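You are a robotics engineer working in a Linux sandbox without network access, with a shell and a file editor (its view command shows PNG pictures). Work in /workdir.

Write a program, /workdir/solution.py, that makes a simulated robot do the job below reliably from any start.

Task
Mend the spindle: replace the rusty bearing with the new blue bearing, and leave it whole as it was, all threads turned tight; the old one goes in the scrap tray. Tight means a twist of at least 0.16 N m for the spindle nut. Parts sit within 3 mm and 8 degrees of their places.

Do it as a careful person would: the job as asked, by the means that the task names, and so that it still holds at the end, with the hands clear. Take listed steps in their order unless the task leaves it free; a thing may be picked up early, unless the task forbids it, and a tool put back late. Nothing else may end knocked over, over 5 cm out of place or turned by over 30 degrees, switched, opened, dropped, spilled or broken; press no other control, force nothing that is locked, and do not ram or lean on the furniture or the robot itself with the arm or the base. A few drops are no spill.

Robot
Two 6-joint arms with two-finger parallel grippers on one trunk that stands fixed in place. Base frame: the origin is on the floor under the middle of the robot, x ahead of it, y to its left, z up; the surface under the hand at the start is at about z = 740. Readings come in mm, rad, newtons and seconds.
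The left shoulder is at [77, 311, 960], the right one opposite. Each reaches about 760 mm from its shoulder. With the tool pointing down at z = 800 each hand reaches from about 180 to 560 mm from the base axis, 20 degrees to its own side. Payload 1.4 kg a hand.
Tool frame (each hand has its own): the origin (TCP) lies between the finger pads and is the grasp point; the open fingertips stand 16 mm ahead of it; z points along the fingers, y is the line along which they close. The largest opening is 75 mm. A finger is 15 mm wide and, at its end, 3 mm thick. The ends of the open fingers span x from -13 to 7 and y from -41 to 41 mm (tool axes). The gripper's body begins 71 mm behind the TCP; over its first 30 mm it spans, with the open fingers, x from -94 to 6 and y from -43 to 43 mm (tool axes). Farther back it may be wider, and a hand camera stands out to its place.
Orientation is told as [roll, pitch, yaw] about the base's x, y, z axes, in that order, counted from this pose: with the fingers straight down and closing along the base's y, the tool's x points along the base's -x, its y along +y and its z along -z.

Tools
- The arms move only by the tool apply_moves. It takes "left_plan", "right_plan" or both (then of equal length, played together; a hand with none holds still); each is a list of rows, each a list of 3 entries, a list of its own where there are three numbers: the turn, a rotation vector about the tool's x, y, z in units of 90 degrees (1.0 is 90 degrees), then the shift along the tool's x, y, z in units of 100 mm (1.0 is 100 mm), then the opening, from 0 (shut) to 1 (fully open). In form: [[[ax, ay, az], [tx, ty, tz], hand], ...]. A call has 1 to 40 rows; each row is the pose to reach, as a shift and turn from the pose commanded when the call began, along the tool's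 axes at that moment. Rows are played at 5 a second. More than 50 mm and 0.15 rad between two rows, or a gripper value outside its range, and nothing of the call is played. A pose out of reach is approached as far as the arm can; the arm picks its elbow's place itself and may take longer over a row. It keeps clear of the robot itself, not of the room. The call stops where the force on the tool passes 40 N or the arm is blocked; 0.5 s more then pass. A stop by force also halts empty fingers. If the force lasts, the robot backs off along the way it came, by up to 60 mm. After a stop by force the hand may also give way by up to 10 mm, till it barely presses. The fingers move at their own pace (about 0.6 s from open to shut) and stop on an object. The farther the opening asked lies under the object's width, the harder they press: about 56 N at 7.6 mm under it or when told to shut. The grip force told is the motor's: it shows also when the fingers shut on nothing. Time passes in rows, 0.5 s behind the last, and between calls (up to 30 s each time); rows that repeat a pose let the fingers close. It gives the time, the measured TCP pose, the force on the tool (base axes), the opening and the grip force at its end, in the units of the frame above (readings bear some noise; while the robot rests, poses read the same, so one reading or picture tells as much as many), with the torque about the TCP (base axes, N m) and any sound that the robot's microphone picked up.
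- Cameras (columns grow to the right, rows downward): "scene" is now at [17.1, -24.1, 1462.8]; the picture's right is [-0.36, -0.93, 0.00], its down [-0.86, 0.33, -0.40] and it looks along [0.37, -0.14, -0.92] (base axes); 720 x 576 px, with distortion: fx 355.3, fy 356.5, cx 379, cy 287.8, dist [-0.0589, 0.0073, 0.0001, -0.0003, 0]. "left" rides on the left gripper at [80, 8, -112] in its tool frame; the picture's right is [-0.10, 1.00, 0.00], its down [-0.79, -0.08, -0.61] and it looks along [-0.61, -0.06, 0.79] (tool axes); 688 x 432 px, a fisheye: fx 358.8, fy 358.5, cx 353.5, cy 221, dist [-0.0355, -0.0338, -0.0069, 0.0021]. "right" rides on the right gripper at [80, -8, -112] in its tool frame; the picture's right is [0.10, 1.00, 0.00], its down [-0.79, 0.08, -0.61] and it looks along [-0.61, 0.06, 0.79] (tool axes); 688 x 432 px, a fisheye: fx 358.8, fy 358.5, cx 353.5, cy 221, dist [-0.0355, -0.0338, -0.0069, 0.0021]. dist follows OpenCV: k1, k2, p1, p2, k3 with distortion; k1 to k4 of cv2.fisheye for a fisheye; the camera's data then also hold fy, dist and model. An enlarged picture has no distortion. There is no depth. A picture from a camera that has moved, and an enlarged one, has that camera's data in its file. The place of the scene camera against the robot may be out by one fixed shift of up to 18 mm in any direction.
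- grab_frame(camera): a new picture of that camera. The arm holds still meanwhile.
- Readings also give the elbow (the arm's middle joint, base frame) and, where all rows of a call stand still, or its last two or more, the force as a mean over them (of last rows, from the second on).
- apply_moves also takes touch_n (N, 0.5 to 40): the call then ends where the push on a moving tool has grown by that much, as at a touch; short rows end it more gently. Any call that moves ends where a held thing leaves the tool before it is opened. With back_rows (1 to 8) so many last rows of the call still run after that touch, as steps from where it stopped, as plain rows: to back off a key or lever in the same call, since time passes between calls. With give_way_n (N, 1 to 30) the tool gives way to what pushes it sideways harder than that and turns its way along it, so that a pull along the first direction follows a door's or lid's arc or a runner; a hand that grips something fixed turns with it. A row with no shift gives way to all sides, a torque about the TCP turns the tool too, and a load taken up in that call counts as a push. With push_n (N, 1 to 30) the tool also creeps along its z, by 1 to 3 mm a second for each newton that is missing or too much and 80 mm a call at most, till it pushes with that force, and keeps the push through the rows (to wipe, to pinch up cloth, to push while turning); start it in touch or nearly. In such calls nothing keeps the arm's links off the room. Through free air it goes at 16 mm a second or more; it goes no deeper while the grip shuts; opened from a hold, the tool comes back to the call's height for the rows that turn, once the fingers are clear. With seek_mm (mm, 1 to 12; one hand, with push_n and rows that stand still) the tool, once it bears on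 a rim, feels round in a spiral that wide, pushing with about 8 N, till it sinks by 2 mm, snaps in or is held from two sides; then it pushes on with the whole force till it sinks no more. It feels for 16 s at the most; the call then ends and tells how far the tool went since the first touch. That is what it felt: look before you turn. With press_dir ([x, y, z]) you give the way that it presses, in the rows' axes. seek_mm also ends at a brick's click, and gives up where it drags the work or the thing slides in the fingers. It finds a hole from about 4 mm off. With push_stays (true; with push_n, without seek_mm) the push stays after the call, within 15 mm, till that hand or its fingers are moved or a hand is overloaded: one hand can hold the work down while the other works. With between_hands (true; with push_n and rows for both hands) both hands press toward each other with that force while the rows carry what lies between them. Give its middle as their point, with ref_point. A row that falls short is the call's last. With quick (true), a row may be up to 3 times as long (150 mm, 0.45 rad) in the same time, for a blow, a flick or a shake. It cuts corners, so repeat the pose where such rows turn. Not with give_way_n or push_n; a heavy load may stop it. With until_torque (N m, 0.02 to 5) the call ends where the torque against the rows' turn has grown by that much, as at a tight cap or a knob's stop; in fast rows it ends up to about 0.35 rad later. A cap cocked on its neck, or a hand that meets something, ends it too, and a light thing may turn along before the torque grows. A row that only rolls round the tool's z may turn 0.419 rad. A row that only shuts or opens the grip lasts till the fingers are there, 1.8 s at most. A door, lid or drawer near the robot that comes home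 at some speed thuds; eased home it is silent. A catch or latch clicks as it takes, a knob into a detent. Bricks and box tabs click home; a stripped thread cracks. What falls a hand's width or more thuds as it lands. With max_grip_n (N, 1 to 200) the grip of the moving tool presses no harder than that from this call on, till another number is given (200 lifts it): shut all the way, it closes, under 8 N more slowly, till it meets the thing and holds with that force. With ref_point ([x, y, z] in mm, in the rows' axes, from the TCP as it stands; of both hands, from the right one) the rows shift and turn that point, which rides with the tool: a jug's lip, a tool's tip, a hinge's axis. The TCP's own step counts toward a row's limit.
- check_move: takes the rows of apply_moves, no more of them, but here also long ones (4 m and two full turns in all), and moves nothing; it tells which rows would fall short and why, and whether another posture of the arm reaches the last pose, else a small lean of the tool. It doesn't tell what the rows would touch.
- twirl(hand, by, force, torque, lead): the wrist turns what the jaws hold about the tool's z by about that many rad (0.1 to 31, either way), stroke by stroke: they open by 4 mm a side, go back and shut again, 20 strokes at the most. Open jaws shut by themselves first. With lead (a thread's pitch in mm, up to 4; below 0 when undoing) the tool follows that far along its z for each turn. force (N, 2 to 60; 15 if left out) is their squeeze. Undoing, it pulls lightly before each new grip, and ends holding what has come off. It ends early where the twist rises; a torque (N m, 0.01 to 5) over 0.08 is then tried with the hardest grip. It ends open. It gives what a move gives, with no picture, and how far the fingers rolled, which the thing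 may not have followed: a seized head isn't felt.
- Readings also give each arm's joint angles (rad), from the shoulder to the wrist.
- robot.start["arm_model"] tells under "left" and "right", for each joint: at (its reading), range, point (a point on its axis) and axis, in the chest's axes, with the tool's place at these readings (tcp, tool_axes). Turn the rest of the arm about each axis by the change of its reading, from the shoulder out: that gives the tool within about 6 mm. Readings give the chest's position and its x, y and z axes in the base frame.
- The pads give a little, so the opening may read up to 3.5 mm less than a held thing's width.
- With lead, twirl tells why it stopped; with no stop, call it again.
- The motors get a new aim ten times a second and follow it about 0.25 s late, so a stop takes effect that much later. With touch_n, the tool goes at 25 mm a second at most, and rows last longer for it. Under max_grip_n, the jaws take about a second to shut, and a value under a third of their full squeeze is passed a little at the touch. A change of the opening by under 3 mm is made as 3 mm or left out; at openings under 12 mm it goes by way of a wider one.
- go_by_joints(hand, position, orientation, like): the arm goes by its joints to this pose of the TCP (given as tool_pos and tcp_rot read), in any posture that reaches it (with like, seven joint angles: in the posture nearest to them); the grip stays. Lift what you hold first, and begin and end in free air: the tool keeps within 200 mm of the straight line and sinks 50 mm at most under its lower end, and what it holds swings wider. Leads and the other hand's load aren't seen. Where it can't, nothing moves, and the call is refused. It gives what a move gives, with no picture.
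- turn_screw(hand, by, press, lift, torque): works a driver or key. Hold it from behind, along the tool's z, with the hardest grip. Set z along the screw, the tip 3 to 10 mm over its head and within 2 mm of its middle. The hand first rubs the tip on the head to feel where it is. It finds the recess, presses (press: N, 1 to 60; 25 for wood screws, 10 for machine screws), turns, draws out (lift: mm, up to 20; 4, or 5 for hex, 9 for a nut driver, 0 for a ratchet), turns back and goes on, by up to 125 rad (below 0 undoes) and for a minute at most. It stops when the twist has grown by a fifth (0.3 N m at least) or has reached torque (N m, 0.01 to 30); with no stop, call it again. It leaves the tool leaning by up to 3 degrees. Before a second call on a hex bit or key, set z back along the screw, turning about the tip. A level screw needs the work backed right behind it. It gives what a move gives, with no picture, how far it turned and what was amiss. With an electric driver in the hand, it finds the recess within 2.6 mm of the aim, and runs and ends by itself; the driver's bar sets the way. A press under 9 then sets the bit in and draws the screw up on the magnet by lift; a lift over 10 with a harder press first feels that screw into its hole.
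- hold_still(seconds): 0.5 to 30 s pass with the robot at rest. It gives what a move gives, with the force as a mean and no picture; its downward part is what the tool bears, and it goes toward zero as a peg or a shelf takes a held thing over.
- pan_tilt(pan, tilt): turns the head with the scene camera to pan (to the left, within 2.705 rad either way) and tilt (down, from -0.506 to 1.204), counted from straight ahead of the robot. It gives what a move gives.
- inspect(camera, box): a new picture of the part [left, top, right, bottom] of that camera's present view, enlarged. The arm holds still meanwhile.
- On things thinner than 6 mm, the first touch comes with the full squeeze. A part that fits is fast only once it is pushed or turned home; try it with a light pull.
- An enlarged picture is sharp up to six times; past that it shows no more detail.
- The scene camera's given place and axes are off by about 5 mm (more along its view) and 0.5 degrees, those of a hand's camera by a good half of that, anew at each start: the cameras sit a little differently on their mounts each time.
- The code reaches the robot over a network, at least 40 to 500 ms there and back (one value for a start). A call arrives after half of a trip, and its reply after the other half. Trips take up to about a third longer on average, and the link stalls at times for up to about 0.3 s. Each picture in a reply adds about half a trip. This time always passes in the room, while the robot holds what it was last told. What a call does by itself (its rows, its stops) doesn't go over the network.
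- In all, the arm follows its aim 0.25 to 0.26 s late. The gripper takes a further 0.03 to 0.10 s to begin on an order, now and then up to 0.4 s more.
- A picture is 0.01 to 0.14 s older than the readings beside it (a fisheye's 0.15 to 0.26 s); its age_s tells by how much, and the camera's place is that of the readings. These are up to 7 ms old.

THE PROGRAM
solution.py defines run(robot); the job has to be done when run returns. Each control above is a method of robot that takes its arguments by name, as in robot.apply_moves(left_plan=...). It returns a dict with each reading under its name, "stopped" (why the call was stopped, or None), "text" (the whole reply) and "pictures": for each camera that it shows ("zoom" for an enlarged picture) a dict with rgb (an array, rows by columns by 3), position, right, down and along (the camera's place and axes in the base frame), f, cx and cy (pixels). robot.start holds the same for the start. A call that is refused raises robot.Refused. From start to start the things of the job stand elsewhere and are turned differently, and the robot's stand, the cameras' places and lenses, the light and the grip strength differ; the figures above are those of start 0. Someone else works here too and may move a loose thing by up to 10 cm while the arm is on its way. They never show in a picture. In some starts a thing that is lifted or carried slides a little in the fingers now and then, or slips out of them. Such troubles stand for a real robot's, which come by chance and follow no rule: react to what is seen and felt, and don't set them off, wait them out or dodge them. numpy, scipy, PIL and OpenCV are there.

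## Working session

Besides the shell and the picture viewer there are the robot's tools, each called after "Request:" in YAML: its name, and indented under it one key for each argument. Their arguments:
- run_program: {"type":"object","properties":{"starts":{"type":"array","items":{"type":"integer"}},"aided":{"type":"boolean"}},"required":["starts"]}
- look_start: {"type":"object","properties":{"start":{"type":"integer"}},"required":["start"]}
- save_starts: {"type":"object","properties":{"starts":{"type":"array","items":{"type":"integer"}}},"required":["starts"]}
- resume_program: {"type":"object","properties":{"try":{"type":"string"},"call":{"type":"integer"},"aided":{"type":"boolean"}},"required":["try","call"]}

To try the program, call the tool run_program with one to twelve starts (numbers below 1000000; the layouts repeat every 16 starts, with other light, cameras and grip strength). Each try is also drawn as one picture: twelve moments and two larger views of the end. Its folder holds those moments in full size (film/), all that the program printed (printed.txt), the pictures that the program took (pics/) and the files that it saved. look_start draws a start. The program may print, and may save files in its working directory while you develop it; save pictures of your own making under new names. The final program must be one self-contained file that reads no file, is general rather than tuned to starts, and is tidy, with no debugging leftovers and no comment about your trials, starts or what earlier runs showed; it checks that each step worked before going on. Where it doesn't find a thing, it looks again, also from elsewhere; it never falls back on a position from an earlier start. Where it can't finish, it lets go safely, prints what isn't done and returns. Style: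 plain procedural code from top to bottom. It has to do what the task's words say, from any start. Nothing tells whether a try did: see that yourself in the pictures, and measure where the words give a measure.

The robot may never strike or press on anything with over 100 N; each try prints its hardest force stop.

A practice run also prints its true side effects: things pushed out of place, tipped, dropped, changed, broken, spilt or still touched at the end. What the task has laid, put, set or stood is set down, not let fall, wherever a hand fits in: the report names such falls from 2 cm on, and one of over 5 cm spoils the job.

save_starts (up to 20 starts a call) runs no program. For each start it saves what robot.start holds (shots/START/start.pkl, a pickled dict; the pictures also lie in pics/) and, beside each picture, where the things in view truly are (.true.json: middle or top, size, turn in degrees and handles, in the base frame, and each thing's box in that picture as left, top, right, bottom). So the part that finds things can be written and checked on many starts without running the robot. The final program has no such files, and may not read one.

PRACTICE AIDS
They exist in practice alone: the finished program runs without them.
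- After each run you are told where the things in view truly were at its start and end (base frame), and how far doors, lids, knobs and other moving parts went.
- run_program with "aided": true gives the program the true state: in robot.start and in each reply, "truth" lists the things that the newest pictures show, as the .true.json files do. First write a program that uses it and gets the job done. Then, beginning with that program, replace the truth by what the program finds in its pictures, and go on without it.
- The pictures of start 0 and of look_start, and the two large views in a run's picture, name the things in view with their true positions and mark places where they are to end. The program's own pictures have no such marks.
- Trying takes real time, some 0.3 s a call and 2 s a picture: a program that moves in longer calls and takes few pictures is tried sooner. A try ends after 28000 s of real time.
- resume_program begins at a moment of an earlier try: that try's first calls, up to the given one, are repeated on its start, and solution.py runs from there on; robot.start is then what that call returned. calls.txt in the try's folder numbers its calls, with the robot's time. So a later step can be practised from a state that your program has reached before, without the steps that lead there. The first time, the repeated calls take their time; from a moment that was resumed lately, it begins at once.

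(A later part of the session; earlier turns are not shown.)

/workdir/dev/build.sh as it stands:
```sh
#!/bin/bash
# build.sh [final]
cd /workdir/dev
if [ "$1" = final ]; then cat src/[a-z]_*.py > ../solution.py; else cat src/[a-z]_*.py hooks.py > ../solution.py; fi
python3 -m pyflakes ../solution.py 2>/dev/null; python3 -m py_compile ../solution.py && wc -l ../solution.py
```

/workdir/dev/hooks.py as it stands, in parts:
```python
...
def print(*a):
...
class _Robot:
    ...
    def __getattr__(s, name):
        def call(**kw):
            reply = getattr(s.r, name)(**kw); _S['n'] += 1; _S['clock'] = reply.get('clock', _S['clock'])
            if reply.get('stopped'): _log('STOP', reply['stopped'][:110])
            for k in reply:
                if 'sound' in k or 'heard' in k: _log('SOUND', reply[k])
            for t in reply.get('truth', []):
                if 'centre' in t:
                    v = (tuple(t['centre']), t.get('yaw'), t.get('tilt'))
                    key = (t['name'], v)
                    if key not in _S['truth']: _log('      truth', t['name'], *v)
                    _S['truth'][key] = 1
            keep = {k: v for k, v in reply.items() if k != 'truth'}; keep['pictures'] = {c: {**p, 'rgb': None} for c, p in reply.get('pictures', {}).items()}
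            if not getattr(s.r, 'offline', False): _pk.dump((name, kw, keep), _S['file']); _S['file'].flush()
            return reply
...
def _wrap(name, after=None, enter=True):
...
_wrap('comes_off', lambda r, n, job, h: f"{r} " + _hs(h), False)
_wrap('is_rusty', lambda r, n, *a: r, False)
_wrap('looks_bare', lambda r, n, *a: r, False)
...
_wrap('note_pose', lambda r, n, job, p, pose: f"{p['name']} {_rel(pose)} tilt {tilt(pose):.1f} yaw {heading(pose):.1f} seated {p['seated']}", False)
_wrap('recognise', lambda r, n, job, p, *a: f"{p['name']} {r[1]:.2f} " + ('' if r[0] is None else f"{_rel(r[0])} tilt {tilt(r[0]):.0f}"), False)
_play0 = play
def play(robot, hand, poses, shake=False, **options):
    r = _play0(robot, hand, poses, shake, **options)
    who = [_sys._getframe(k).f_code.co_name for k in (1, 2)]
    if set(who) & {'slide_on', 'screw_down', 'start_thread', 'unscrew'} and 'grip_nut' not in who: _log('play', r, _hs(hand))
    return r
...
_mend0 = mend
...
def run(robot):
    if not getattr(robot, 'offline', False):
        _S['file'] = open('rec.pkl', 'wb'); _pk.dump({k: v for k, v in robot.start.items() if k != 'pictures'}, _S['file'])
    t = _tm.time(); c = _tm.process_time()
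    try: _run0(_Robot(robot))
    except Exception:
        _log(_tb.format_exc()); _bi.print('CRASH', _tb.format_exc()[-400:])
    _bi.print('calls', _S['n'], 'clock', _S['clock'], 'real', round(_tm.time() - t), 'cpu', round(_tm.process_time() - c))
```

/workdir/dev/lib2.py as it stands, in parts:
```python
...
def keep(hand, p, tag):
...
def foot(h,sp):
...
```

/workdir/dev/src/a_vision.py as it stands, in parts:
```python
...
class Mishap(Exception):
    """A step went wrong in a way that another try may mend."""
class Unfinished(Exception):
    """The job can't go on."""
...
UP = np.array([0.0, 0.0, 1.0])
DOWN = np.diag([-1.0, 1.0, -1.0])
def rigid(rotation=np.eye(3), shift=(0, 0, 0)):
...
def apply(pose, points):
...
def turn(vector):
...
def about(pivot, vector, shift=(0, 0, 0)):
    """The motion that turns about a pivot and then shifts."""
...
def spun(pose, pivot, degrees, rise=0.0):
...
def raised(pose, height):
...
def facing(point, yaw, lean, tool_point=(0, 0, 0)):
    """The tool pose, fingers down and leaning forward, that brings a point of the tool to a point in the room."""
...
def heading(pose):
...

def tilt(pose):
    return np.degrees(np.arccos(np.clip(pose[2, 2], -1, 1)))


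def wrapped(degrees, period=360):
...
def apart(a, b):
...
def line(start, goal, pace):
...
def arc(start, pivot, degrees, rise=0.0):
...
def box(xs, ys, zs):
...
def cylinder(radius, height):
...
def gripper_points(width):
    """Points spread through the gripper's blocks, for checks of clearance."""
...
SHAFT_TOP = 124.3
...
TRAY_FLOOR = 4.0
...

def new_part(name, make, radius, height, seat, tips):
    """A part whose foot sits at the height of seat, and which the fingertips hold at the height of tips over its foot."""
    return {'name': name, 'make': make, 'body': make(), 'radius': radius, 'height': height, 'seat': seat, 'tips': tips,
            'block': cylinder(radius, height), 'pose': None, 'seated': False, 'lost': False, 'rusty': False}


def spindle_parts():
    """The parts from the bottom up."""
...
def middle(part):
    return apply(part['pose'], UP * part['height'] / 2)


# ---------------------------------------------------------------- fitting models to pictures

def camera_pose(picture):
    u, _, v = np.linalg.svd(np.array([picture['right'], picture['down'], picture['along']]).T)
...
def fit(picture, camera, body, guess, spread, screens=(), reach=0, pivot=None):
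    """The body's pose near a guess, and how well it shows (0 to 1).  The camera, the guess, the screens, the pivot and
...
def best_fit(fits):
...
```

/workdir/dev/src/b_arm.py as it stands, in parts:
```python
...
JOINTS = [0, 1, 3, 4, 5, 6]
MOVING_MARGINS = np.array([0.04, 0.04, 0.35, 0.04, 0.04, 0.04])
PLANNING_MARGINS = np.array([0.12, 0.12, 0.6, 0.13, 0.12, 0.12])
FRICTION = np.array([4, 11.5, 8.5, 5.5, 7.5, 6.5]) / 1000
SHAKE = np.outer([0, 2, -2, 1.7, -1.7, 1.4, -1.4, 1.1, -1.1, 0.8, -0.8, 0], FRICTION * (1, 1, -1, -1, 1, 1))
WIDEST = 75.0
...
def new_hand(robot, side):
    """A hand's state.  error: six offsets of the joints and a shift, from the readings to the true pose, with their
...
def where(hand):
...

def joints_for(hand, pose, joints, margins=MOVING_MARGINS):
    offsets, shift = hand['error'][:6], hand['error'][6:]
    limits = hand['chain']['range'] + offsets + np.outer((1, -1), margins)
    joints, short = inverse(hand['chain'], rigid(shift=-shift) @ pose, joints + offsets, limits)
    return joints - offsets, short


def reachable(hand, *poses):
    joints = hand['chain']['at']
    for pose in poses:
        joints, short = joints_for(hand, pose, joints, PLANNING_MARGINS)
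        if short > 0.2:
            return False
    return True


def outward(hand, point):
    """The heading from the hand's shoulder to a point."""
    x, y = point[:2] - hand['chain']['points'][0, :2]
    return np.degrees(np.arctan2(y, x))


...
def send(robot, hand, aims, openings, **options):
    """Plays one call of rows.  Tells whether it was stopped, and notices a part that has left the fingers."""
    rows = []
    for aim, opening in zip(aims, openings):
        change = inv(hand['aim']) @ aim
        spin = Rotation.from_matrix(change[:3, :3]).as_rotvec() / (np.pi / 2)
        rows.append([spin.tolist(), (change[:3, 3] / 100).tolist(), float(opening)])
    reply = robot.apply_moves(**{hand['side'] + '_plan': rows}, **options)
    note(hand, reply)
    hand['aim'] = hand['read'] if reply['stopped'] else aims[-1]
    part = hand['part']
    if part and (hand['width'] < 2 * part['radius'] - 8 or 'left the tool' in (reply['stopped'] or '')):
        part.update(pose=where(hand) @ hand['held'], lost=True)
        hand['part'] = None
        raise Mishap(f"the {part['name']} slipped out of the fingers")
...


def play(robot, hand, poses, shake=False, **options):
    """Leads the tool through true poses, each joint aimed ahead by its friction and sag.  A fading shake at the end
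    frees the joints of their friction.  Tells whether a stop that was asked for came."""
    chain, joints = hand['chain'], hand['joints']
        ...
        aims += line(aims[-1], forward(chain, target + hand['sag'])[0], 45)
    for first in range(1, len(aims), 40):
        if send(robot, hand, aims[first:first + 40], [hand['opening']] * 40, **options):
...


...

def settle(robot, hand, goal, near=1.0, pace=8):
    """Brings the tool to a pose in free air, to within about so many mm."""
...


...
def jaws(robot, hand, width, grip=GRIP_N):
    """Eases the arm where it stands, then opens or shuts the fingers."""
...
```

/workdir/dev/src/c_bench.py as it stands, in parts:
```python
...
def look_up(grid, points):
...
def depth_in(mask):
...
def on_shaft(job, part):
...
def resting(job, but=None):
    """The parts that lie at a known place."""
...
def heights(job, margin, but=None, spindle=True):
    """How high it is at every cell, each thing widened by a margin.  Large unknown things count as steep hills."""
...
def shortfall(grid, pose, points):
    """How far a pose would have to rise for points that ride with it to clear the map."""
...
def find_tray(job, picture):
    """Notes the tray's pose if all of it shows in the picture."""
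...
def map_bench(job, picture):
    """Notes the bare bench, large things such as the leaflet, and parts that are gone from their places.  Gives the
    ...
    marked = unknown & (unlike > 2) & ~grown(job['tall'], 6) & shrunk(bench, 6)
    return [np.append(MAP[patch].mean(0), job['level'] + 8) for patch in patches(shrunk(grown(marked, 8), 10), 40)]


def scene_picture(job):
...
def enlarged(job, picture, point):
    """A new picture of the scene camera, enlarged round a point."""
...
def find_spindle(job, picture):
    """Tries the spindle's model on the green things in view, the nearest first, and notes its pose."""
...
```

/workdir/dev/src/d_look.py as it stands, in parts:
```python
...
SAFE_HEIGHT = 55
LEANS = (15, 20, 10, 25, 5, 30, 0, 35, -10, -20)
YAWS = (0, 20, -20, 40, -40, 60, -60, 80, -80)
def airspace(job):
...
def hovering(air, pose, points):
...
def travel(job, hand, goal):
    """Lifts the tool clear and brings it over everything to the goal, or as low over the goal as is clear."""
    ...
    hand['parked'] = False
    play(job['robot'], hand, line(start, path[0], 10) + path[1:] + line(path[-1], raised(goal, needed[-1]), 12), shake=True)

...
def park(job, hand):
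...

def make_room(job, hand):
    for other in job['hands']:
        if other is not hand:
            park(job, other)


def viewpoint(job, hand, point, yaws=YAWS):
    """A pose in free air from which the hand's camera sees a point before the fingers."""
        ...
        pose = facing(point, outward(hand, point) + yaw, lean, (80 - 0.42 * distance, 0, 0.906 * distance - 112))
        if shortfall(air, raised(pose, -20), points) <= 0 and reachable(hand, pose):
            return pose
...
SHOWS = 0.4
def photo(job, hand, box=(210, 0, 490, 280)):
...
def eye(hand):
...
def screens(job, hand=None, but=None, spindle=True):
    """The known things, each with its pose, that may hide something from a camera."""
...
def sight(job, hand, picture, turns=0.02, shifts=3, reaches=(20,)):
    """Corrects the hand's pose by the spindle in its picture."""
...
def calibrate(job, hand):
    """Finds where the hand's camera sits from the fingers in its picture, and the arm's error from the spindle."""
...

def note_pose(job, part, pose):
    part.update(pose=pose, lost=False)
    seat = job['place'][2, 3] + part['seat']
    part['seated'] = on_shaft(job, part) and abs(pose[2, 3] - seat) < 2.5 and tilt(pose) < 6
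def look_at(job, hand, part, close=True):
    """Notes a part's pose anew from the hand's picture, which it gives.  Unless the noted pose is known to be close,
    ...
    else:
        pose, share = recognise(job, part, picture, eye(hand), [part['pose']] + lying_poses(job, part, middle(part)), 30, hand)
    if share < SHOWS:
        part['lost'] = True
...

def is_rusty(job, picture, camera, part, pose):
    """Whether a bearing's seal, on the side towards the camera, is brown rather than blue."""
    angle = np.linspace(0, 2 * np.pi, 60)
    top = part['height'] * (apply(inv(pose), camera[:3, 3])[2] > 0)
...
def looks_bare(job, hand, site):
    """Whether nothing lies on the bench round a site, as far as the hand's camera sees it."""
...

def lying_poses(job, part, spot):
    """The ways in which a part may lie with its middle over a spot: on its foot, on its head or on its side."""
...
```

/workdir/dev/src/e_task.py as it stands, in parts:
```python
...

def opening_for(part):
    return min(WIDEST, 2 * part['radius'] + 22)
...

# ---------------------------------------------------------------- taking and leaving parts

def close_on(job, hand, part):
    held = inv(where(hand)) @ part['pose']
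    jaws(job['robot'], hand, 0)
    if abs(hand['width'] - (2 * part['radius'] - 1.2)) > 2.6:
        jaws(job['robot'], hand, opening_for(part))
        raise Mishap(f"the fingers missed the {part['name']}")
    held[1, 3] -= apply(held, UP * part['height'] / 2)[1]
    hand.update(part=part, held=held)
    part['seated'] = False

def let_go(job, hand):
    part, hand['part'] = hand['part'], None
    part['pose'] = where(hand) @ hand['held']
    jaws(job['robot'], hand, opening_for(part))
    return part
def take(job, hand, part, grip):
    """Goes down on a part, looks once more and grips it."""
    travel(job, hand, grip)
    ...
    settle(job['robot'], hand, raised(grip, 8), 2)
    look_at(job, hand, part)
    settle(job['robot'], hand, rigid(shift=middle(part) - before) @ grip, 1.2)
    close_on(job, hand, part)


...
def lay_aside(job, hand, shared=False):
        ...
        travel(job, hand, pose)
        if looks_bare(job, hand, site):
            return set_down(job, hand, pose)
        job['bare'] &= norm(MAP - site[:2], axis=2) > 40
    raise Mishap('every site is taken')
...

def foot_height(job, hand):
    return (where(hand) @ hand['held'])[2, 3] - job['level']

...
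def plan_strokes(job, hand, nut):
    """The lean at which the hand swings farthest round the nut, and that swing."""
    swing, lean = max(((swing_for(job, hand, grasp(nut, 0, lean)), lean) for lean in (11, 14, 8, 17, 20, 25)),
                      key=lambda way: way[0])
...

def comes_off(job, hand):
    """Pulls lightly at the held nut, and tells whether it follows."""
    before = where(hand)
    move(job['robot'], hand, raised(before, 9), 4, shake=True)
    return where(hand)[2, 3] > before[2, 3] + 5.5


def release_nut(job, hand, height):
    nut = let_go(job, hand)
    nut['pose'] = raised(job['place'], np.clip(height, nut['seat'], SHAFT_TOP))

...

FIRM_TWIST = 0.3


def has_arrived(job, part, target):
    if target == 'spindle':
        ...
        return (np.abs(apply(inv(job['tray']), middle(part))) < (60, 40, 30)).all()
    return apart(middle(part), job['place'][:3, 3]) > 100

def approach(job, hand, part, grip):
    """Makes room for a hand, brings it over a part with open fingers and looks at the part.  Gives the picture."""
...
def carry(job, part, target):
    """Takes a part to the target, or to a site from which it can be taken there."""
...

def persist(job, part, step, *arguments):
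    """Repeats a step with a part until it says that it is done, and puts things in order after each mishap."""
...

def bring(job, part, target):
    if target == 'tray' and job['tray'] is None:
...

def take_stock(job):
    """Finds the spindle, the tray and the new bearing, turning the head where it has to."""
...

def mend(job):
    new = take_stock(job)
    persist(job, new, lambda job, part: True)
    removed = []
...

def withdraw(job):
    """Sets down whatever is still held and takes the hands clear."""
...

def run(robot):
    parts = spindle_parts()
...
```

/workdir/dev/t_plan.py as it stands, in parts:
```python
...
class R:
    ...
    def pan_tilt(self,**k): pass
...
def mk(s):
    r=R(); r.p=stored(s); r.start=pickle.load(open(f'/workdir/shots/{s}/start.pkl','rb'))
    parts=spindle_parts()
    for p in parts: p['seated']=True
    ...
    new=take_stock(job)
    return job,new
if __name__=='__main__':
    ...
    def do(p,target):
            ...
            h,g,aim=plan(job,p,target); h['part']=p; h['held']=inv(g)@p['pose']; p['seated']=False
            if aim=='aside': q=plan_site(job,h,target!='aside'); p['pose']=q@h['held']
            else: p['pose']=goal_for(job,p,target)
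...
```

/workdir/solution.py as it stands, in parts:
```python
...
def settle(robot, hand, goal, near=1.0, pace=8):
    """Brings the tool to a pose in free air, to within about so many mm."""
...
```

```bash
cd /workdir/dev; python3 - <<'EOF'
def sub(s,a,b,n=1):
    assert s.count(a)>=1,a
    return s.replace(a,b)
def between(s,a,b,new):
    i=s.index(a); j=s.index(b,i); return s[:i]+new+s[j:]

p='src/a_vision.py'; s=open(p).read()
s=sub(s,'''def tilt(pose):''','''def leaning(tool):
    return np.degrees(np.arctan2(tool[2, 0], -tool[2, 2]))


def tilt(pose):''')
s=sub(s,'''def new_part(name, make, radius, height, seat, tips):
    """A part whose foot sits at the height of seat, and which the fingertips hold at the height of tips over its foot."""
    return {'name': name, 'make': make, 'body': make(), 'radius': radius, 'height': height, 'seat': seat, 'tips': tips,
            'block': cylinder(radius, height), 'pose': None, 'seated': False, 'lost': False, 'rusty': False}
''','''def new_part(name, make, radius, height, seat, tips):
    """A part whose foot sits at the height of seat, and which the fingertips hold at the height of tips over its foot."""
    return {'name': name, 'make': make, 'body': make(), 'radius': radius, 'height': height, 'seat': seat, 'tips': tips,
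            'block': cylinder(radius, height), 'reversible': name not in ('housing', 'pulley'),
            'pose': None, 'seated': False, 'lost': False, 'rusty': False}
''')
s=sub(s,'''    return apply(part['pose'], UP * part['height'] / 2)
''','''    return apply(part['pose'], UP * part['height'] / 2)


def underside(part, pose):
    return apply(pose, part['block'])[:, 2].min()
''')
open(p,'w').write(s)

p='src/b_arm.py'; s=open(p).read()
s=between(s,"MOVING_MARGINS =","FRICTION =",'''MOVING_MARGINS = np.array([0.04, 0.04, 0.55, 0.1, 0.04, 0.04])
BENCH_MARGINS = np.array([0.12, 0.12, 0.68, 0.17, 0.12, 0.12])
SHAFT_MARGINS = np.array([0.12, 0.12, 0.82, 0.2, 0.12, 0.12])
''')
s=between(s,"def reachable(","def outward",'''def reachable(hand, poses, margins=BENCH_MARGINS):
    joints = hand['chain']['at']
    for pose in poses:
        joints, short = joints_for(hand, pose, joints, margins)
        if short > 0.2:
            return False
    return True


''')
s=sub(s,"frees the joints of their friction.  Tells whether a stop that was asked for came.","frees the joints of their friction.  Tells whether it was stopped.")
s=between(s,"    for first in range(1, len(aims), 40):","def settle",'''    return any(send(robot, hand, aims[k:k + 40], [hand['opening']] * 40, **options) for k in range(1, len(aims), 40))


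def follow(robot, hand, poses, shake=False):
    if play(robot, hand, poses, shake):
        raise Mishap(f"the {hand['side']} hand met something")


def move(robot, hand, goal, pace=12, shake=False):
    follow(robot, hand, line(where(hand), goal, pace), shake)


''')
open(p,'w').write(s)

p='src/d_look.py'; s=open(p).read()
s=sub(s,"LEANS = (15, 20, 10, 25, 5, 30, 0, 35, -10, -20)","LEANS = (15, 20, 10, 25, 5, 30, 0, 35, 40, -10, -20, -30)")
s=sub(s,"    play(job['robot'], hand, line(start, path[0], 10)","    follow(job['robot'], hand, line(start, path[0], 10)")
s=sub(s,"reachable(hand, pose):","reachable(hand, [pose]):")
s=between(s,"def make_room(","def viewpoint","")
s=sub(s,'''def note_pose(job, part, pose):
    part.update(pose=pose, lost=False)
''','''def put_to_work(job, hand):
    for other in job['hands']:
        if other is not hand:
            park(job, other)
    if not hand['calibrated']:
        calibrate(job, hand)


def note_pose(job, part, pose):
    """Notes where a part is.  Of two like ends, the upper one or that nearer to the robot counts as its top."""
    if part['reversible'] and pose[:3, 2] @ (-0.2, 0, 1) < 0:
        pose = pose @ rigid(DOWN, UP * part['height'])
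    part.update(pose=pose, lost=False)
''')
s=sub(s,'''        pose, share = recognise(job, part, picture, eye(hand), [part['pose']] + lying_poses(job, part, middle(part)), 30, hand)
''','''        guesses = [part['pose']] + lying_poses(part, np.append(middle(part)[:2], underside(part, part['pose'])))
        pose, share = recognise(job, part, picture, eye(hand), guesses, 30, hand)
''')
s=sub(s,'''def is_rusty(job, picture, camera, part, pose):
    """Whether a bearing's seal, on the side towards the camera, is brown rather than blue."""
''','''def is_rusty(job, picture, camera, part, pose):
    """Whether a bearing's seal, on the side towards the camera, is brown rather than blue."""
''')
s=s[:s.index("def lying_poses")]+'''def lying_poses(part, spot):
    """The ways in which a part may lie on a spot: on its foot, on its head or on its side."""
    ends = (0,) if part['reversible'] else (0, 180)
    ways = [(end, yaw, part['height'] / 2) for end in ends for yaw in range(0, 180, 30 if part['name'] == 'pulley' else 180)]
    ways += [(90, yaw, part['radius']) for yaw in range(0, 180 * len(ends), 30)]
    return [rigid(Rotation.from_euler('xyz', [0, over, yaw], degrees=True).as_matrix(), spot + UP * height)
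            @ rigid(shift=-UP * part['height'] / 2) for over, yaw, height in ways]


def plausibility(job, part, pose):
    """0 for a pose that is another thing's, and less than 1 for a part that doesn't stand."""
    centre = apply(pose, UP * part['height'] / 2)
    in_stand = 12 < apart(centre, job['place'][:3, 3]) < 29 and underside(part, pose) < job['level'] + 30
    if in_stand or any(norm(centre - middle(other)) < 10 and not other['seated'] for other in resting(job, part)):
        return 0.0
    return 1.0 if tilt(pose) < 8 or tilt(pose) > 172 else 0.87


def recognise(job, part, picture, camera, guesses, slack, hand=None):
    """The best fit of a part near one of the guesses.  The best few are also tried propped up on something."""
    hiding, waist = screens(job, hand, part), UP * part['height'] / 2
    reach = slack * picture['f'] / norm(guesses[0][:3, 3] - camera[:3, 3])
    fits = [fit(picture, camera, part['body'], guess, [0.04, 0.04, 0.3, slack, slack, 4], hiding, reach, apply(guess, waist))
            for guess in guesses]
    for pose, _ in sorted(fits, key=lambda result: -result[1])[:3]:
        for vector in np.vstack([np.eye(3)[:2], -np.eye(3)[:2], np.zeros(3)]) * 0.3:
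            guess = about(apply(pose, waist), vector) @ pose
            propped, share = fit(picture, camera, part['body'], guess, [0.3] * 3 + [10] * 3, hiding, 0, apply(pose, waist))
            fits.append((propped, share - 0.04))
    pose, share = best_fit((pose, share * plausibility(job, part, pose)) for pose, share in fits)
    if share > SHOWS and 'bearing' in part['name'] and is_rusty(job, picture, camera, part, pose) != part['rusty']:
        return pose, 0.0
    return pose, share


def survey(job):
    """Parks the hands, maps the bench from the head and looks for the lost parts."""
    for hand in job['hands']:
        park(job, hand)
    picture = scene_picture(job)
    find_tray(job, picture)
    spots = map_bench(job, picture)
    zooms = [enlarged(job, picture, spot) for spot in spots[:6]]
    for part in job['parts']:
        if part['lost']:
            pose, share = best_fit(recognise(job, part, zoom, camera_pose(zoom), lying_poses(part, spot), 25)
                                   for spot, zoom in zip(spots, zooms))
            if share > SHOWS:
                note_pose(job, part, pose)


def hideouts(job, part):
    """Points at which to look for a part that the head doesn't find, each with the poses to try there."""
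    centre, ground = job['place'][:3, 3], heights(job, 0, part)
    yield centre + 80 * UP, [raised(job['place'], z) for z in np.arange(part['seat'], SHAFT_TOP + 4, 4)], 2
    points = [centre + 60 * turn(UP * angle)[0] for angle in np.radians(np.arange(0, 360, 60))]
    points += [] if job['tray'] is None else [job['tray'][:3, 3]]
    points += [middle(other) + (30, 0, 0) for other in resting(job, part) if not on_shaft(job, other)]
    if part['pose'] is not None:
        last = middle(part)
        points += [last + step for step in box((0, -90, 90), (0, -90, 90), [0])]
        points.sort(key=lambda point: apart(point, last))
    for point in points:
        spots = point + box((0, -45, 45), (0, -45, 45), [0])
        spots[:, 2] = look_up(ground, spots)
        guesses = [pose for spot in spots if spot[2] < job['level'] + 30 for pose in lying_poses(part, spot)]
        if guesses and look_up(job['bench'], point):
            yield np.append(point[:2], job['level']), guesses, 28


def seek(job, part):
    """Looks for a lost part from the head, then with the hands."""
    survey(job)
    for point, guesses, slack in hideouts(job, part):
        if not part['lost']:
            return
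        hand = next((hand for hand in job['hands'] if viewpoint(job, hand, point) is not None), None)
        if hand:
            put_to_work(job, hand)
            travel(job, hand, viewpoint(job, hand, point))
            picture = photo(job, hand)
            if apart(point, job['place'][:3, 3]) < 70:
                sight(job, hand, picture)
            pose, share = recognise(job, part, picture, eye(hand), guesses, slack, hand)
            if share > SHOWS + 0.1:
                note_pose(job, part, pose)
    if part['lost']:
        raise Mishap(f"the {part['name']} is nowhere to be seen")
'''
open(p,'w').write(s)

p='src/c_bench.py'; s=open(p).read()
s=sub(s,"job['level'] + 8) for patch","job['level']) for patch")
open(p,'w').write(s)
EOF
grep -n "reachable(\|play(" src/*.py
```

```text
src/b_arm.py:84:def reachable(hand, poses, margins=BENCH_MARGINS):
src/b_arm.py:126:def play(robot, hand, poses, shake=False, **options):
src/b_arm.py:145:    if play(robot, hand, poses, shake):
src/d_look.py:55:        if shortfall(air, raised(pose, -20), points) <= 0 and reachable(hand, [pose]):
src/e_task.py:25:    return reachable(room['hand'], pose, hovering(room['air'], pose, points))
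src/e_task.py:81:        if all(reachable(one, *[facing(site + z * UP, outward(one, site), 20) for z in (15, 90)]) for one in takers):
src/e_task.py:227:        if all(shortfall(ground, one, points) < 0 for one in poses) and reachable(hand, *poses):
src/e_task.py:246:    play(job['robot'], hand, line(where(hand), start, 8) + arc(start, centre, yaw - ahead - wrapped(heading(start) - ahead)))
src/e_task.py:275:        play(job['robot'], hand, arc(grasp(nut, first, lean), centre, 2 * swing, rise))
src/e_task.py:289:        play(job['robot'], hand, arc(pose, centre, -2 * swing), until_torque=0.25)
src/e_task.py:304:        if play(job['robot'], hand, arc(pose, centre, -2 * swing, -drop), until_torque=0.15):
src/e_task.py:307:                play(job['robot'], hand, [spun(pose, centre, -degrees, -drop)])
```

```bash
cd /workdir/dev; python3 - <<'EOF'
def sub(s,a,b,n=1):
    assert s.count(a)>=1,a
    return s.replace(a,b)
def between(s,a,b,new):
    i=s.index(a); j=s.index(b,i); return s[:i]+new+s[j:]
p='src/a_vision.py'; s=open(p).read()
s=sub(s,"np.arctan2(tool[2, 0], -tool[2, 2])","np.arctan2(-tool[2, 0], -tool[2, 2])")
open(p,'w').write(s)
p='src/d_look.py'; s=open(p).read()
s=between(s,"    centre = apply(pose, UP * part['height'] / 2)\n    in_stand","        return 0.0",'''    centre, points = apply(pose, UP * part['height'] / 2), apply(inv(job['place']) @ pose, part['block'])
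    in_stand = ((norm(points[:, :2], axis=1) < 18) & (points[:, 2] < 28)).any()
    if in_stand or any(norm(centre - middle(other)) < 10 and not other['seated'] for other in resting(job, part)):
''')
open(p,'w').write(s)

p='src/e_task.py'; s=open(p).read()
s=between(s,"def opening_for","# ---------------------------------------------------------------- taking and",'''ASKEW = 12
LEAN_LIMITS = (-35, 41)


def opening_for(part):
    return min(WIDEST, 2 * part['radius'] + 22)


def grasp(part, yaw, lean):
    """The tool pose that grips a part so that the fingertips stay clear of what it stands on, now and later."""
    askew = tilt(part['pose']) > ASKEW
    tips = 9.5 if askew else 6 * np.cos(np.radians(lean)) + 7 * abs(np.sin(np.radians(lean)))
    point = apply(part['pose'], UP * (part['tips'] + tips))
    point[2] = max(point[2], underside(part, part['pose']) + tips + 2) if askew else point[2]
    return facing(point, yaw, lean, (0, 0, 10))


def grips(hand, part):
    """The ways to grip a part, the handiest first.  If it is askew, the fingers close across its axis."""
    ahead, axis = outward(hand, middle(part)), part['pose'][:3, 2]
    yaws = np.add(YAWS, ahead)
    if ASKEW < tilt(part['pose']) < 180 - ASKEW:
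        yaws = np.add((0, 180), np.degrees(np.arctan2(axis[1], axis[0])))
    poses = [grasp(part, yaw, lean) for yaw in yaws for lean in LEANS]
    return sorted(poses, key=lambda pose: abs(wrapped(heading(pose) - ahead)) / 4
                  + max(abs(leaning(pose) - 16), abs(leaning(inv(part['pose']) @ pose) - 16)))


def room_for(job, hand, part, spot):
    """What a hand has to clear when it takes or leaves a part at a spot."""
    at_shaft = apart(spot, job['place'][:3, 3]) < 12
    line_of_sight = np.linspace((80, 0, -112), (20, 0, -28), 10)
    return {'hand': hand, 'part': part, 'air': airspace(job), 'ground': heights(job, 6, part, not at_shaft),
            'gripper': np.vstack([gripper_points(opening_for(part)), line_of_sight]),
            'margins': SHAFT_MARGINS if at_shaft else BENCH_MARGINS}


def has_room(room, pose, held):
    """Whether the hand gets to a pose from above.  A part that seems to sink into the ground shows the ground too high."""
    part = apply(held, room['part']['block'])
    if shortfall(room['ground'], pose, room['gripper']) > 1 + np.clip(shortfall(room['ground'], pose, part), 0, 5):
        return False
    poses = pose, hovering(room['air'], pose, np.vstack([room['gripper'], part]))
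    return reachable(room['hand'], poses, room['margins'])


def set_down_pose(room, held, goal, keyed=False):
    """A tool pose that stands the held part at the goal, as nearly upright as the tool can lean, and turned at will or,
    if keyed, by half a turn at most."""
    pose, site = goal @ inv(held), goal[:3, 3]
    pose = about(site, pose[:3, 1] * np.radians(leaning(pose) - np.clip(leaning(pose), *LEAN_LIMITS))) @ pose
    pose = raised(pose, site[2] - underside(room['part'], pose @ held))
    away = wrapped(outward(room['hand'], site) - heading(pose))
    turns = [a for a in (0, 180) if abs(wrapped(away - a)) < 50] if keyed else [away + yaw for yaw in YAWS]
    return next((one for one in (spun(pose, site, a) for a in turns) if has_room(room, one, held)), None)


def goal_for(job, part, target):
    return raised(job['tray'], TRAY_FLOOR) if target == 'tray' else raised(job['place'], part['seat'])


def plan_grip(job, hand, part, target):
    """A grip on a part that also serves to bring it to the target; None if the hand has none."""
    goal = goal_for(job, part, target)
    here, there = room_for(job, hand, part, middle(part)), room_for(job, hand, part, goal[:3, 3])
    keyed = target == 'spindle' and part['name'] == 'pulley'
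    for grip in grips(hand, part):
        held = inv(grip) @ part['pose']
        if has_room(here, grip, held) and (target == 'aside' or set_down_pose(there, held, goal, keyed) is not None):
            return grip
    return None


def plan(job, part, target):
    """The hand and the grip for a part, and whether they get it to the target or only to another place on the bench.
    Only the nearer hand works at the spindle."""
    for aim in dict.fromkeys(('aside' if tilt(part['pose']) > ASKEW else target, 'aside')):
        for hand in job['hands'][:1 if aim == 'spindle' or on_shaft(job, part) else 2]:
            grip = plan_grip(job, hand, part, aim)
            if grip is not None:
                return hand, grip, aim
    raise Unfinished(f"no hand gets at the {part['name']}")


def plan_site(job, hand, shared):
    """The tool pose that stands the held part on a bare site near the spindle, if shared within both hands' reach."""
    part, centre = hand['part'], job['place'][:3, 3]
    room = room_for(job, hand, part, np.zeros(3))
    free = depth_in(job['bare'] & (heights(job, 0) < job['level'] + 1))
    cost = norm(MAP - centre[:2], axis=2) + 1.5 * np.maximum(0, 110 - depth_in(job['bench']))
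    cost += 0.4 * norm(MAP - ((300, 0) if shared else (350, 1.2 * hand['chain']['points'][0, 1])), axis=2)
    cost[(free < 58) | (norm(MAP - centre[:2], axis=2) < 120)] = np.inf
    while np.isfinite(cost.min()):
        site = np.append(MAP[np.unravel_index(cost.argmin(), cost.shape)], job['level'])
        cost[norm(MAP - site[:2], axis=2) < 25] = np.inf
        takers = job['hands'] if shared else [hand]
        if all(reachable(one, [facing(site + z * UP, outward(one, site), 20) for z in (15, 90)]) for one in takers):
            pose = set_down_pose(room, hand['held'], rigid(shift=site))
            if pose is not None:
                return pose
    raise Unfinished(f"there's no room to lay the {part['name']} down")


''')
s=sub(s,'''    held[1, 3] -= apply(held, UP * part['height'] / 2)[1]
    hand.update(part=part, held=held)
''','''    centre, axis = apply(held, UP * part['height'] / 2), held[:3, 2]
    hand.update(part=part, held=about(centre, np.cross(axis, axis * (1, 0, 1)), (0, -centre[1], 0)) @ held)
''')
s=sub(s,'''    close_on(job, hand, part)


def leave''','''    close_on(job, hand, part)
    away = (middle(part) - job['place'][:3, 3]) * (1, 1, 0)
    overhang = part['radius'] + 36 - norm(away)
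    if overhang > 0 and not on_shaft(job, part):
        move(job['robot'], hand, rigid(shift=8 * UP + overhang * away / norm(away)) @ where(hand), 5, shake=True)


def leave''')
s=sub(s,'''    look_at(job, hand, part)


def set_down''','''    look_at(job, hand, part, close=tilt(part['pose']) < 6)


def set_down''')
s=sub(s,'''    """Goes down on a part, looks once more and grips it."""''','''    """Goes down on a part, looks once more and grips it.  A part that lies under the housing's rim is drawn out."""''')
s=sub(s,"and reachable(hand, *poses):","and reachable(hand, poses, SHAFT_MARGINS):")
s=sub(s,"    play(job['robot'], hand, line(where(hand), start, 8)","    follow(job['robot'], hand, line(where(hand), start, 8)")
s=sub(s,"        play(job['robot'], hand, arc(grasp(nut, first, lean), centre, 2 * swing, rise))","        follow(job['robot'], hand, arc(grasp(nut, first, lean), centre, 2 * swing, rise))")
s=sub(s,"                play(job['robot'], hand, [spun(pose","                follow(job['robot'], hand, [spun(pose")
s=between(s,"def comes_off","def release_nut",'''def comes_off(job, hand):
    """Pulls lightly at the held nut, twice, and tells whether it follows both times."""
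    for _ in range(2):
        before = where(hand)
        if play(job['robot'], hand, line(before, raised(before, 9), 4), shake=True) or where(hand)[2, 3] < before[2, 3] + 3.5:
            return False
    return True


''')
s=sub(s,"for lean in (11, 14, 8, 17, 20, 25)),","for lean in (11, 14, 8, 17, 20, 23, 26)),")
s=sub(s,"    return apart(middle(part), job['place'][:3, 3]) > 100","    return apart(middle(part), job['place'][:3, 3]) > 100 and tilt(part['pose']) < ASKEW")
s=sub(s,'''    make_room(job, hand)
    if not hand['calibrated']:
        calibrate(job, hand)
    travel(job, hand, grip)
    jaws''','''    put_to_work(job, hand)
    travel(job, hand, grip)
    jaws''')
s=between(s,"def persist(","def bring",'''def free_hand(job, hand, shared=False):
    """After a mishap, empties a hand: the nut stays on its thread, and any other part is laid aside."""
    hand['sag'], part = np.zeros(6), hand['part']
    if part and part['name'] == 'nut' and on_shaft(job, part | {'pose': where(hand) @ hand['held']}):
        if foot_height(job, hand) < SHAFT_TOP + 3 and not comes_off(job, hand):
            return release_nut(job, hand, foot_height(job, hand))
    if part:
        lay_aside(job, hand, shared)
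    elif hand['opening'] == 0:
        jaws(job['robot'], hand, min(WIDEST, hand['last width'] + 22))


def persist(job, part, step, *arguments):
    """Repeats a step with a part until it says that it is done, and puts things in order after each mishap."""
    for attempt in range(10):
        try:
            for hand in job['hands'] if attempt else ():
                free_hand(job, hand, part['rusty'] or hand is not job['hands'][0])
            if part['lost']:
                seek(job, part)
            if step(job, part, *arguments):
                return
        except Mishap as mishap:
            print('Trying again:', mishap)
    raise Unfinished(f"the {part['name']} gave trouble again and again")


''')
s=sub(s,"        jaws(job['robot'], hand, min(WIDEST, hand['last width'] + 22))","        jaws(job['robot'], hand, WIDEST)")
open(p,'w').write(s)
EOF
python3 --version; bash build.sh; (python3 t_plan.py 0 1 2 3 4 5 6 7 > /tmp/p1.txt 2>&1 &  python3 t_plan.py 8 9 10 11 12 13 14 15 > /tmp/p2.txt 2>&1; wait); cat /tmp/p1.txt /tmp/p2.txt | sed 's/>\[[^]]*\]/>a/g' | cut -c1-250
```

```text
Python 3.13.15
1650 ../solution.py
== 0 new [-5. -0.] strokes (90, 11) views [True, True]
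   nut:l0/15>a pul:l0/15>a hou:l0/15>a upp:l0/15>a spa:l0/15>a low:l0/20>t new:l-20/15>s spa:l0/15>s upp:l0/15>s hou:l0/15>s pul:l0/15>s nut:l0/15>s 6
== 1 new [2. 3.] strokes (90, 11) views [True, True]
   nut:l0/15>a pul:l0/15>a hou:l0/15>a upp:l0/15>a spa:l0/15>a low:l41/35>t new:l0/15>s spa:l40/15>s upp:l0/15>s hou:l0/15>s pul:l0/15>s nut:l0/15>s 7
== 2 new [  8. -11.] strokes (75, 14) views [True, True]
   nut:l0/15>a pul:l0/15>a hou:l0/15>a upp:l0/15>a spa:l0/15>a low:l0/15>t new:l0/15>s spa:l0/15>s upp:l0/15>s hou:l0/15>s pul:l0/15>s nut:l0/15>s 7
== 3 new [17.  1.] strokes (90, 11) views [True, True]
   nut:l0/15>a pul:l0/15>a hou:l0/15>a upp:l0/15>a spa:l0/15>a low:l0/20>t new:l-0/20>s spa:l0/15>s upp:l0/15>s hou:l0/15>s pul:l0/15>s nut:l0/20>s 6
== 4 new [-2.  4.] strokes (60, 26) views [True, True]
   nut:l0/20>a pul:l0/20>a hou:l0/25>a upp:l0/20>a spa:l0/20>a low:l0/20>t new:r0/15>a new:l0/20>s spa:l0/20>s upp:l0/20>s hou:l0/25>s pul:l0/20>s nut:l0/20>s 6
== 5 new [-7. -4.] strokes (90, 11) views [True, True]
   nut:l0/15>a pul:l0/15>a hou:l0/15>a upp:l0/15>a spa:l0/15>a low:l-61/40>t new:l20/15>s spa:l0/15>s upp:l0/15>s hou:l0/15>s pul:l0/15>s nut:l0/15>s 8
== 6 new [ 2. -3.] strokes (90, 11) views [True, True]
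   nut:l0/15>a pul:l0/15>a hou:l0/15>a upp:l0/15>a spa:l0/15>a low:l0/25>t new:l-0/15>s spa:l0/15>s upp:l0/15>s hou:l0/15>s pul:l0/15>s nut:l0/15>s 7
== 7 new [-5.  3.] strokes (90, 11) views [True, True]
   nut:l0/15>a pul:l0/15>a hou:l0/15>a upp:l0/15>a spa:l0/15>a low:l0/15>t new:l-0/30>s spa:l0/15>s upp:l0/20>s hou:l0/15>s pul:l0/15>s nut:l0/20>s 5
== 8 new [11.  2.] strokes (90, 11) views [True, True]
   nut:l0/15>a pul:l0/15>a hou:l0/15>a upp:l0/15>a spa:l0/15>a low:l0/15>t new:l-0/15>s spa:l0/15>s upp:l0/15>s hou:l0/15>s pul:l0/15>s nut:l0/15>s 7
== 9 new [-4. -2.] strokes (75, 23) views [True, True]
   nut:l0/15>a pul:l0/15>a hou:l0/20>a upp:l0/15>a spa:l0/15>a low:l0/35>t new:l0/40>s spa:l0/15>s upp:l0/15>s hou:l0/20>s pul:l0/15>s nut:l0/15>s 6
== 10 new [ 3. 12.] strokes (90, 11) views [True, True]
   nut:l0/15>a pul:l0/15>a hou:l0/15>a upp:l0/15>a spa:l0/15>a low:l0/20>t new:l-0/10>s spa:l0/15>s upp:l0/15>s hou:l0/15>s pul:l0/15>s nut:l0/15>s 8
== 11 new [  5. -10.] strokes (75, 11) views [True, True]
   nut:l0/15>a pul:l0/15>a hou:l0/15>a upp:l0/15>a spa:l0/15>a low:l0/15>t new:l-0/15>s spa:l0/15>s upp:l0/15>s hou:l0/15>s pul:l0/15>s nut:l0/20>s 5
== 12 new [10.  9.] strokes (90, 11) views [True, True]
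   nut:l0/15>a pul:l0/15>a hou:l0/15>a upp:l0/15>a spa:l0/15>a low:l0/15>t new:l0/30>s spa:l0/15>s upp:l0/15>s hou:l0/15>s pul:l0/15>s nut:l0/15>s 5
== 13 new [ 4. -3.] strokes (90, 11) views [True, True]
   nut:l0/15>a pul:l0/15>a hou:l0/15>a upp:l0/15>a spa:l0/15>a low:l0/30>t new:l-0/15>s spa:l0/15>s upp:l0/15>s hou:l0/15>s pul:l0/15>s nut:l0/15>s 6
== 14 new [-6. -5.] strokes (90, 11) views [True, True]
   nut:l0/15>a pul:l0/15>a hou:l0/15>a upp:l0/15>a spa:l0/15>a low:l0/40>t new:l-0/15>s spa:l0/15>s upp:l0/15>s hou:l0/15>s pul:l0/15>s nut:l0/20>s 7
== 15 new [5. 3.] strokes (90, 11) views [True, True]
   nut:l0/15>a pul:l0/15>a hou:l0/15>a upp:l0/15>a spa:l0/15>a low:l0/15>a low:r0/15>t new:l-0/15>s spa:l0/15>s upp:l0/15>s hou:l0/15>s pul:l0/15>s nut:l0/15>s 12
```

```bash
cd /workdir/dev; python3 - <<'EOF'
def sub(s,a,b,n=1):
    assert s.count(a)>=1,a
    return s.replace(a,b)
def between(s,a,b,new):
    i=s.index(a); j=s.index(b,i); return s[:i]+new+s[j:]
p='src/a_vision.py'; s=open(p).read()
s=sub(s,"'pose': None, 'seated': False, 'lost': False, 'rusty': False}","'pose': None, 'seated': False, 'lost': False, 'laid aside': False, 'rusty': False}")
open(p,'w').write(s)
p='src/b_arm.py'; s=open(p).read()
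s=sub(s,'''def joints_for(''','''def load_pose(hand):
    return where(hand) @ hand['held']


def joints_for(''')
s=sub(s,"part.update(pose=where(hand) @ hand['held'], lost=True)","part.update(pose=load_pose(hand), lost=True)")
open(p,'w').write(s)
p='src/d_look.py'; s=open(p).read()
s=sub(s,"where(hand) @ hand['held']","load_pose(hand)")
s=sub(s,'''    survey(job)
    for point, guesses''','''    part['laid aside'] = False
    survey(job)
    for point, guesses''')
open(p,'w').write(s)
p='src/e_task.py'; s=open(p).read()
s=between(s,"def grips(","def room_for",'''def grips(hand, part):
    """The ways to grip a part, each with how awkward it is.  If the part is askew, the fingers close across its axis."""
    ahead, axis = outward(hand, middle(part)), part['pose'][:3, 2]
    yaws = np.add(YAWS, ahead)
    if ASKEW < tilt(part['pose']) < 180 - ASKEW:
        yaws = np.add((0, 180), np.degrees(np.arctan2(axis[1], axis[0])))
    for yaw, lean in itertools.product(yaws, LEANS):
        grip = grasp(part, yaw, lean)
        yield grip, abs(wrapped(yaw - ahead)) / 4 + max(abs(lean - 16), abs(leaning(inv(part['pose']) @ grip) - 16))


''')
s=between(s,"def plan_grip(","def plan_site",'''def plan(job, part, target):
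    """The handiest hand and grip for a part, and its aim: the target, or a site on the bench to take it on from.
    Only the nearer hand works at the spindle."""
    goal, keyed = goal_for(job, part, target), target == 'spindle' and part['name'] == 'pulley'
    ways = []
    for rank, hand in enumerate(job['hands'][:1 if on_shaft(job, part) else 2]):
        rooms = room_for(job, hand, part, middle(part)), room_for(job, hand, part, goal[:3, 3])
        for grip, cost in grips(hand, part):
            ways.append((cost + 8 * rank + (100 if part['laid aside'] else 17), hand, grip, 'aside', rooms))
            if target != 'aside' and tilt(part['pose']) < ASKEW and (target == 'tray' or rank == 0):
                ways.append((cost + 8 * rank, hand, grip, target, rooms))
    for _, hand, grip, aim, (here, there) in sorted(ways, key=lambda way: way[0]):
        held = inv(grip) @ part['pose']
        if has_room(here, grip, held) and (aim == 'aside' or set_down_pose(there, held, goal, keyed) is not None):
            return hand, grip, aim
    raise Unfinished(f"no hand gets at the {part['name']}")


''')
s=sub(s,'''    part, hand['part'] = hand['part'], None
    part['pose'] = where(hand) @ hand['held']
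''','''    part, hand['part'] = hand['part'], None
    part['pose'] = load_pose(hand)
''')
s=sub(s,"(where(hand) @ hand['held'])[2, 3]","load_pose(hand)[2, 3]")
s=sub(s,'''        if looks_bare(job, hand, site):
            return set_down''','''        if looks_bare(job, hand, site):
            hand['part']['laid aside'] = True
            return set_down''')
s=sub(s,'''    if part and part['name'] == 'nut' and on_shaft(job, part | {'pose': where(hand) @ hand['held']}):
''','''    if part and part['name'] == 'nut' and apart(load_pose(hand)[:3, 3], job['place'][:3, 3]) < 20:
''')
s=sub(s,'''FIRM_TWIST = 0.3


def has_arrived''','''def has_arrived''')
s=sub(s,'''def foot_height(''','''FIRM_TWIST = 0.3


def foot_height(''')
s=between(s,"def take_stock(","def withdraw",'''def take_stock(job, new):
    """Finds the spindle, the tray and the new bearing, turning the head where it has to."""
    for hand in job['hands']:
        park(job, hand)
    for pan, nod in ((0.2, 1.05), (-0.3, 1.0), (0.6, 1.0), (0.0, 0.8), (0.0, 1.15)):
        job['robot'].pan_tilt(pan=pan, tilt=nod)
        if find_spindle(job, scene_picture(job)):
            job['hands'].sort(key=lambda hand: apart(hand['chain']['points'][0], job['place'][:3, 3]))
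            for part in job['parts']:
                if part['seated']:
                    part['pose'] = raised(job['place'], part['seat'])
            survey(job)
            if job['tray'] is not None and not new['lost']:
                return
    if job['tray'] is None or job['bench'] is None:
        raise Unfinished("the spindle and the scrap tray aren't both to be seen")
    seek(job, new)


def mend(job, to_do):
    *stack, new = job['parts']
    take_stock(job, new)
    removed = []
    for part in reversed(stack):
        if 'bearing' in part['name']:
            persist(job, part, examine)
        if part['rusty'] or part is stack[0]:
            break
        persist(job, part, bring, 'aside')
        removed.append(part)
    if part['rusty']:
        persist(job, part, bring, 'tray')
        to_do.remove('scrap the rusty bearing')
        new['seat'] = part['seat']
        persist(job, new, bring, 'spindle')
        to_do.remove('fit the new bearing')
    else:
        print('Neither bearing looks rusty.')
    for part in reversed(removed[1:]):
        persist(job, part, bring, 'spindle')
    to_do.remove('build the spindle up')
    persist(job, removed[0], fasten)
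    to_do.remove('tighten the nut')


''')
s=s[:s.index("def run(robot)")]+'''def new_job(robot):
    parts = [part | {'seated': True} for part in spindle_parts()]
    parts.append(new_part('new bearing', bearing_shape, 21, 12, 0, 2) | {'lost': True})
    return {'robot': robot, 'hands': [new_hand(robot, side) for side in ('left', 'right')], 'parts': parts,
            'place': None, 'level': None, 'tray': None, 'bench': None, 'bare': None, 'tall': None}


def run(robot):
    job = new_job(robot)
    to_do = ['scrap the rusty bearing', 'fit the new bearing', 'build the spindle up', 'tighten the nut']
    try:
        mend(job, to_do)
    except (Mishap, Unfinished, robot.Refused) as trouble:
        print('Giving up:', trouble)
    withdraw(job)
    print('Not done: ' + '; '.join(to_do) if to_do else 'The spindle is mended.')
'''
open(p,'w').write(s)

p='hooks.py'; s=open(p).read()
s=sub(s,'''def mend(job):
    _S['job'] = job
    return _mend0(job)''','''def mend(job, to_do):
    _S['job'] = job
    return _mend0(job, to_do)''')
s=sub(s,"set(who) & {'slide_on', 'screw_down', 'start_thread', 'unscrew'} and 'grip_nut' not in who","set(who) & {'slide_on', 'screw_down', 'start_thread', 'unscrew'} and not set(who) & {'grip_nut', 'settle', 'leave', 'travel', 'comes_off'}")
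s=sub(s,"for k in (1, 2)]","for k in (1, 2, 3)]")
s=sub(s,"_pk.dump((name, kw, keep), _S['file'])","_pk.dump((name, {}, {k: v for k, v in keep.items() if k != 'text' and 'chest' not in k}), _S['file'])")
s=sub(s,"open('rec.pkl', 'wb')","open('rec.npy', 'wb')")
s=sub(s,"_wrap('is_rusty', lambda r, n, *a: r, False)","""_med0 = np.nanmedian
def _blue(*a):
    got = []
    np.nanmedian = lambda x, **k: (got.append(_med0(x, **k)), got[-1])[1]
    try: _rusty0(*a)
    finally: np.nanmedian = _med0
    return got[0]
_rusty0 = is_rusty
_wrap('is_rusty', lambda r, n, *a: f"{r} {_blue(*a):.2f}", False)""")
s=sub(s,"f\"{p['name']} {r[1]:.2f} \"","f\"{p['name']} {r[1]:.2f} \"")
open(p,'w').write(s)
p='replay.py'; s=open(p).read(); s=s.replace('rec.pkl','rec.npy'); open(p,'w').write(s)
p='t_plan.py'; s=open(p).read()
s=between(s,"    parts=spindle_parts()","    return job,new",'''    job=new_job(r); new=job['parts'][-1]
    for h in job['hands']: h['parked']=True
    take_stock(job,new)
''')
s=sub(s,"p['pose']=q@h['held']","p['pose']=q@h['held']; p['laid aside']=True")
open(p,'w').write(s)
EOF
bash build.sh; (python3 t_plan.py 0 1 2 3 4 5 6 7 > /tmp/p1.txt 2>&1 &  python3 t_plan.py 8 9 10 11 12 13 14 15 > /tmp/p2.txt 2>&1; wait); cat /tmp/p1.txt /tmp/p2.txt | sed 's/>\[[^]]*\]/>a/g' | grep -v == | sed 's/[a-z]*:l-*0\/15>[as] //g' | cut -c1-250;  for s in 2 3 6 7 9 10 11 12 13 14 15; do echo -n "$s:"; grep -c "carry spacer" ../runs/026_start$s/log.txt | tr '\n' ' '; done
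```

```text
1663 ../solution.py
   low:l0/20>t new:l-20/15>s 5
   low:r0/15>t spa:l40/15>s 5
   low:l0/15>t 5
   low:l0/20>t new:l-0/20>s nut:l0/20>s 5
   nut:l0/20>a pul:l0/20>a hou:l0/25>a upp:l0/20>a spa:l0/20>a low:l0/20>t new:r0/15>a new:l0/20>s spa:l0/20>s upp:l0/20>s hou:l0/25>s pul:l0/20>s nut:l0/20>s 5
   low:r0/15>t new:l20/15>s 6
   low:l0/25>t 5
   low:l0/15>t new:l-0/30>s upp:l0/20>s nut:l0/20>s 4
   low:l0/15>t 7
   hou:l0/20>a low:r0/20>t new:l0/40>s hou:l0/20>s 6
   low:l0/20>t new:l-0/10>s 6
   low:l0/15>t nut:l0/20>s 5
   low:l0/15>t new:l0/30>s 6
   low:l0/30>t 5
   low:r0/20>t nut:l0/20>s 6
   low:r0/15>t 6
2:2 3:2 6:3 7:2 9:1 10:2 11:2 12:2 13:3 14:2 15:3 
```

```bash
cd /workdir/dev; cat > hooks_drop.py <<'EOF'

# ======== drop tests
_SP={0:(380,50),1:(430,200),2:(530,200),3:(480,250),4:(530,100),5:(380,100),6:(430,150),7:(480,200),8:(430,150),9:(530,150),10:(430,150),11:(530,250),12:(480,200),13:(430,50),14:(480,200),15:(430,100)}
_TR={0:(432,-107),1:(510,-100),2:(514,55),3:(516,45),4:(385,-54),5:(460,-200),6:(422,-117),7:(369,81),8:(477,-2),9:(452,-153),10:(406,-132),11:(449,113),12:(361,125),13:(494,-81),14:(560,-100),15:(510,-200)}
# part, where (from the spindle or tray), height of the underside, yaw from outward, change of lean
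_CASES = {
 0: ('nut', 's', (-46, 0), 60, 0, 0), 1: ('new bearing', 's', (0, 66), 40, 0, 0), 2: ('new bearing', 's', (-52, -10), 50, 0, 0),
 3: ('spacer', 's', (-60, -130), 25, 30, -55), 5: ('housing', 's', (100, 120), 25, 70, -55), 6: ('housing', 's', (0, -130), 25, -60, -55),
 7: ('pulley', 's', (-20, -140), 40, 60, -55), 8: ('new bearing', 't', (30, 15), 60, 0, 0), 10: ('new bearing', 's', (75, 25), 60, 0, 0),
 11: ('new bearing', 't', (0, 56), 40, 0, 0), 13: ('nut', 's', (52, -10), 110, 0, 0), 15: ('spacer', 's', (-10, 50), 30, -60, -55)}
_lay0 = lay_aside
def _case(job):
    return _CASES[min(_SP, key=lambda k: apart(job['place'][:3, 3], np.array(_SP[k])) + apart(job['tray'][:3, 3], np.array(_TR[k])))]
def lay_aside(job, hand, shared=False):
    name, ref, xy, h, yaw, dl = _S['case']; part = hand['part']
    if part['name'] != name or _S.get('dropped'): return _lay0(job, hand, shared)
    _S['dropped'] = 1
    spot = job['place'][:3, 3] + (*xy, 0) if ref == 's' else apply(job['tray'], (*xy, 0))
    pose = facing(spot, outward(hand, spot) + yaw, leaning(where(hand)) + dl, apply(hand['held'], UP * part['height'] / 2))
    pose = raised(pose, job['level'] + h - underside(part, pose @ hand['held']))
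    pose = raised(pose, max(0, shortfall(heights(job, 3), pose, gripper_points(opening_for(part)))))
    travel(job, hand, pose); settle(job['robot'], hand, pose, 3)
    let_go(job, hand); part['lost'] = True; job['robot'].hold_still(seconds=3)
    raise Mishap('test drop')
_persist0 = persist
def persist(job, part, step, *a):
    if 'case' not in _S:
        _S['case'] = _case(job); print(_S['case'])
        if _S['case'][0] == 'new bearing':
            new = job['parts'][-1]; hand, grip, _ = plan(job, new, 'aside'); approach(job, hand, new, grip)
            take(job, hand, new, plan(job, new, 'aside')[1]); _S['first'] = 1
            try: lay_aside(job, hand)
            except Mishap: pass
            seek(job, new); _persist0(job, new, lambda job, part: (carry(job, part, 'aside'), has_arrived(job, part, 'aside'))[1])
            raise Unfinished('test over')
    _persist0(job, part, step, *a)
    if _S.get('dropped'): raise Unfinished('test over')
EOF
cat src/[a-z]_*.py hooks.py hooks_drop.py > ../solution.py; python3 -m pyflakes ../solution.py | grep -v "redefinition\|imported but"
```

```text
python3.13: No module named pyflakes
```

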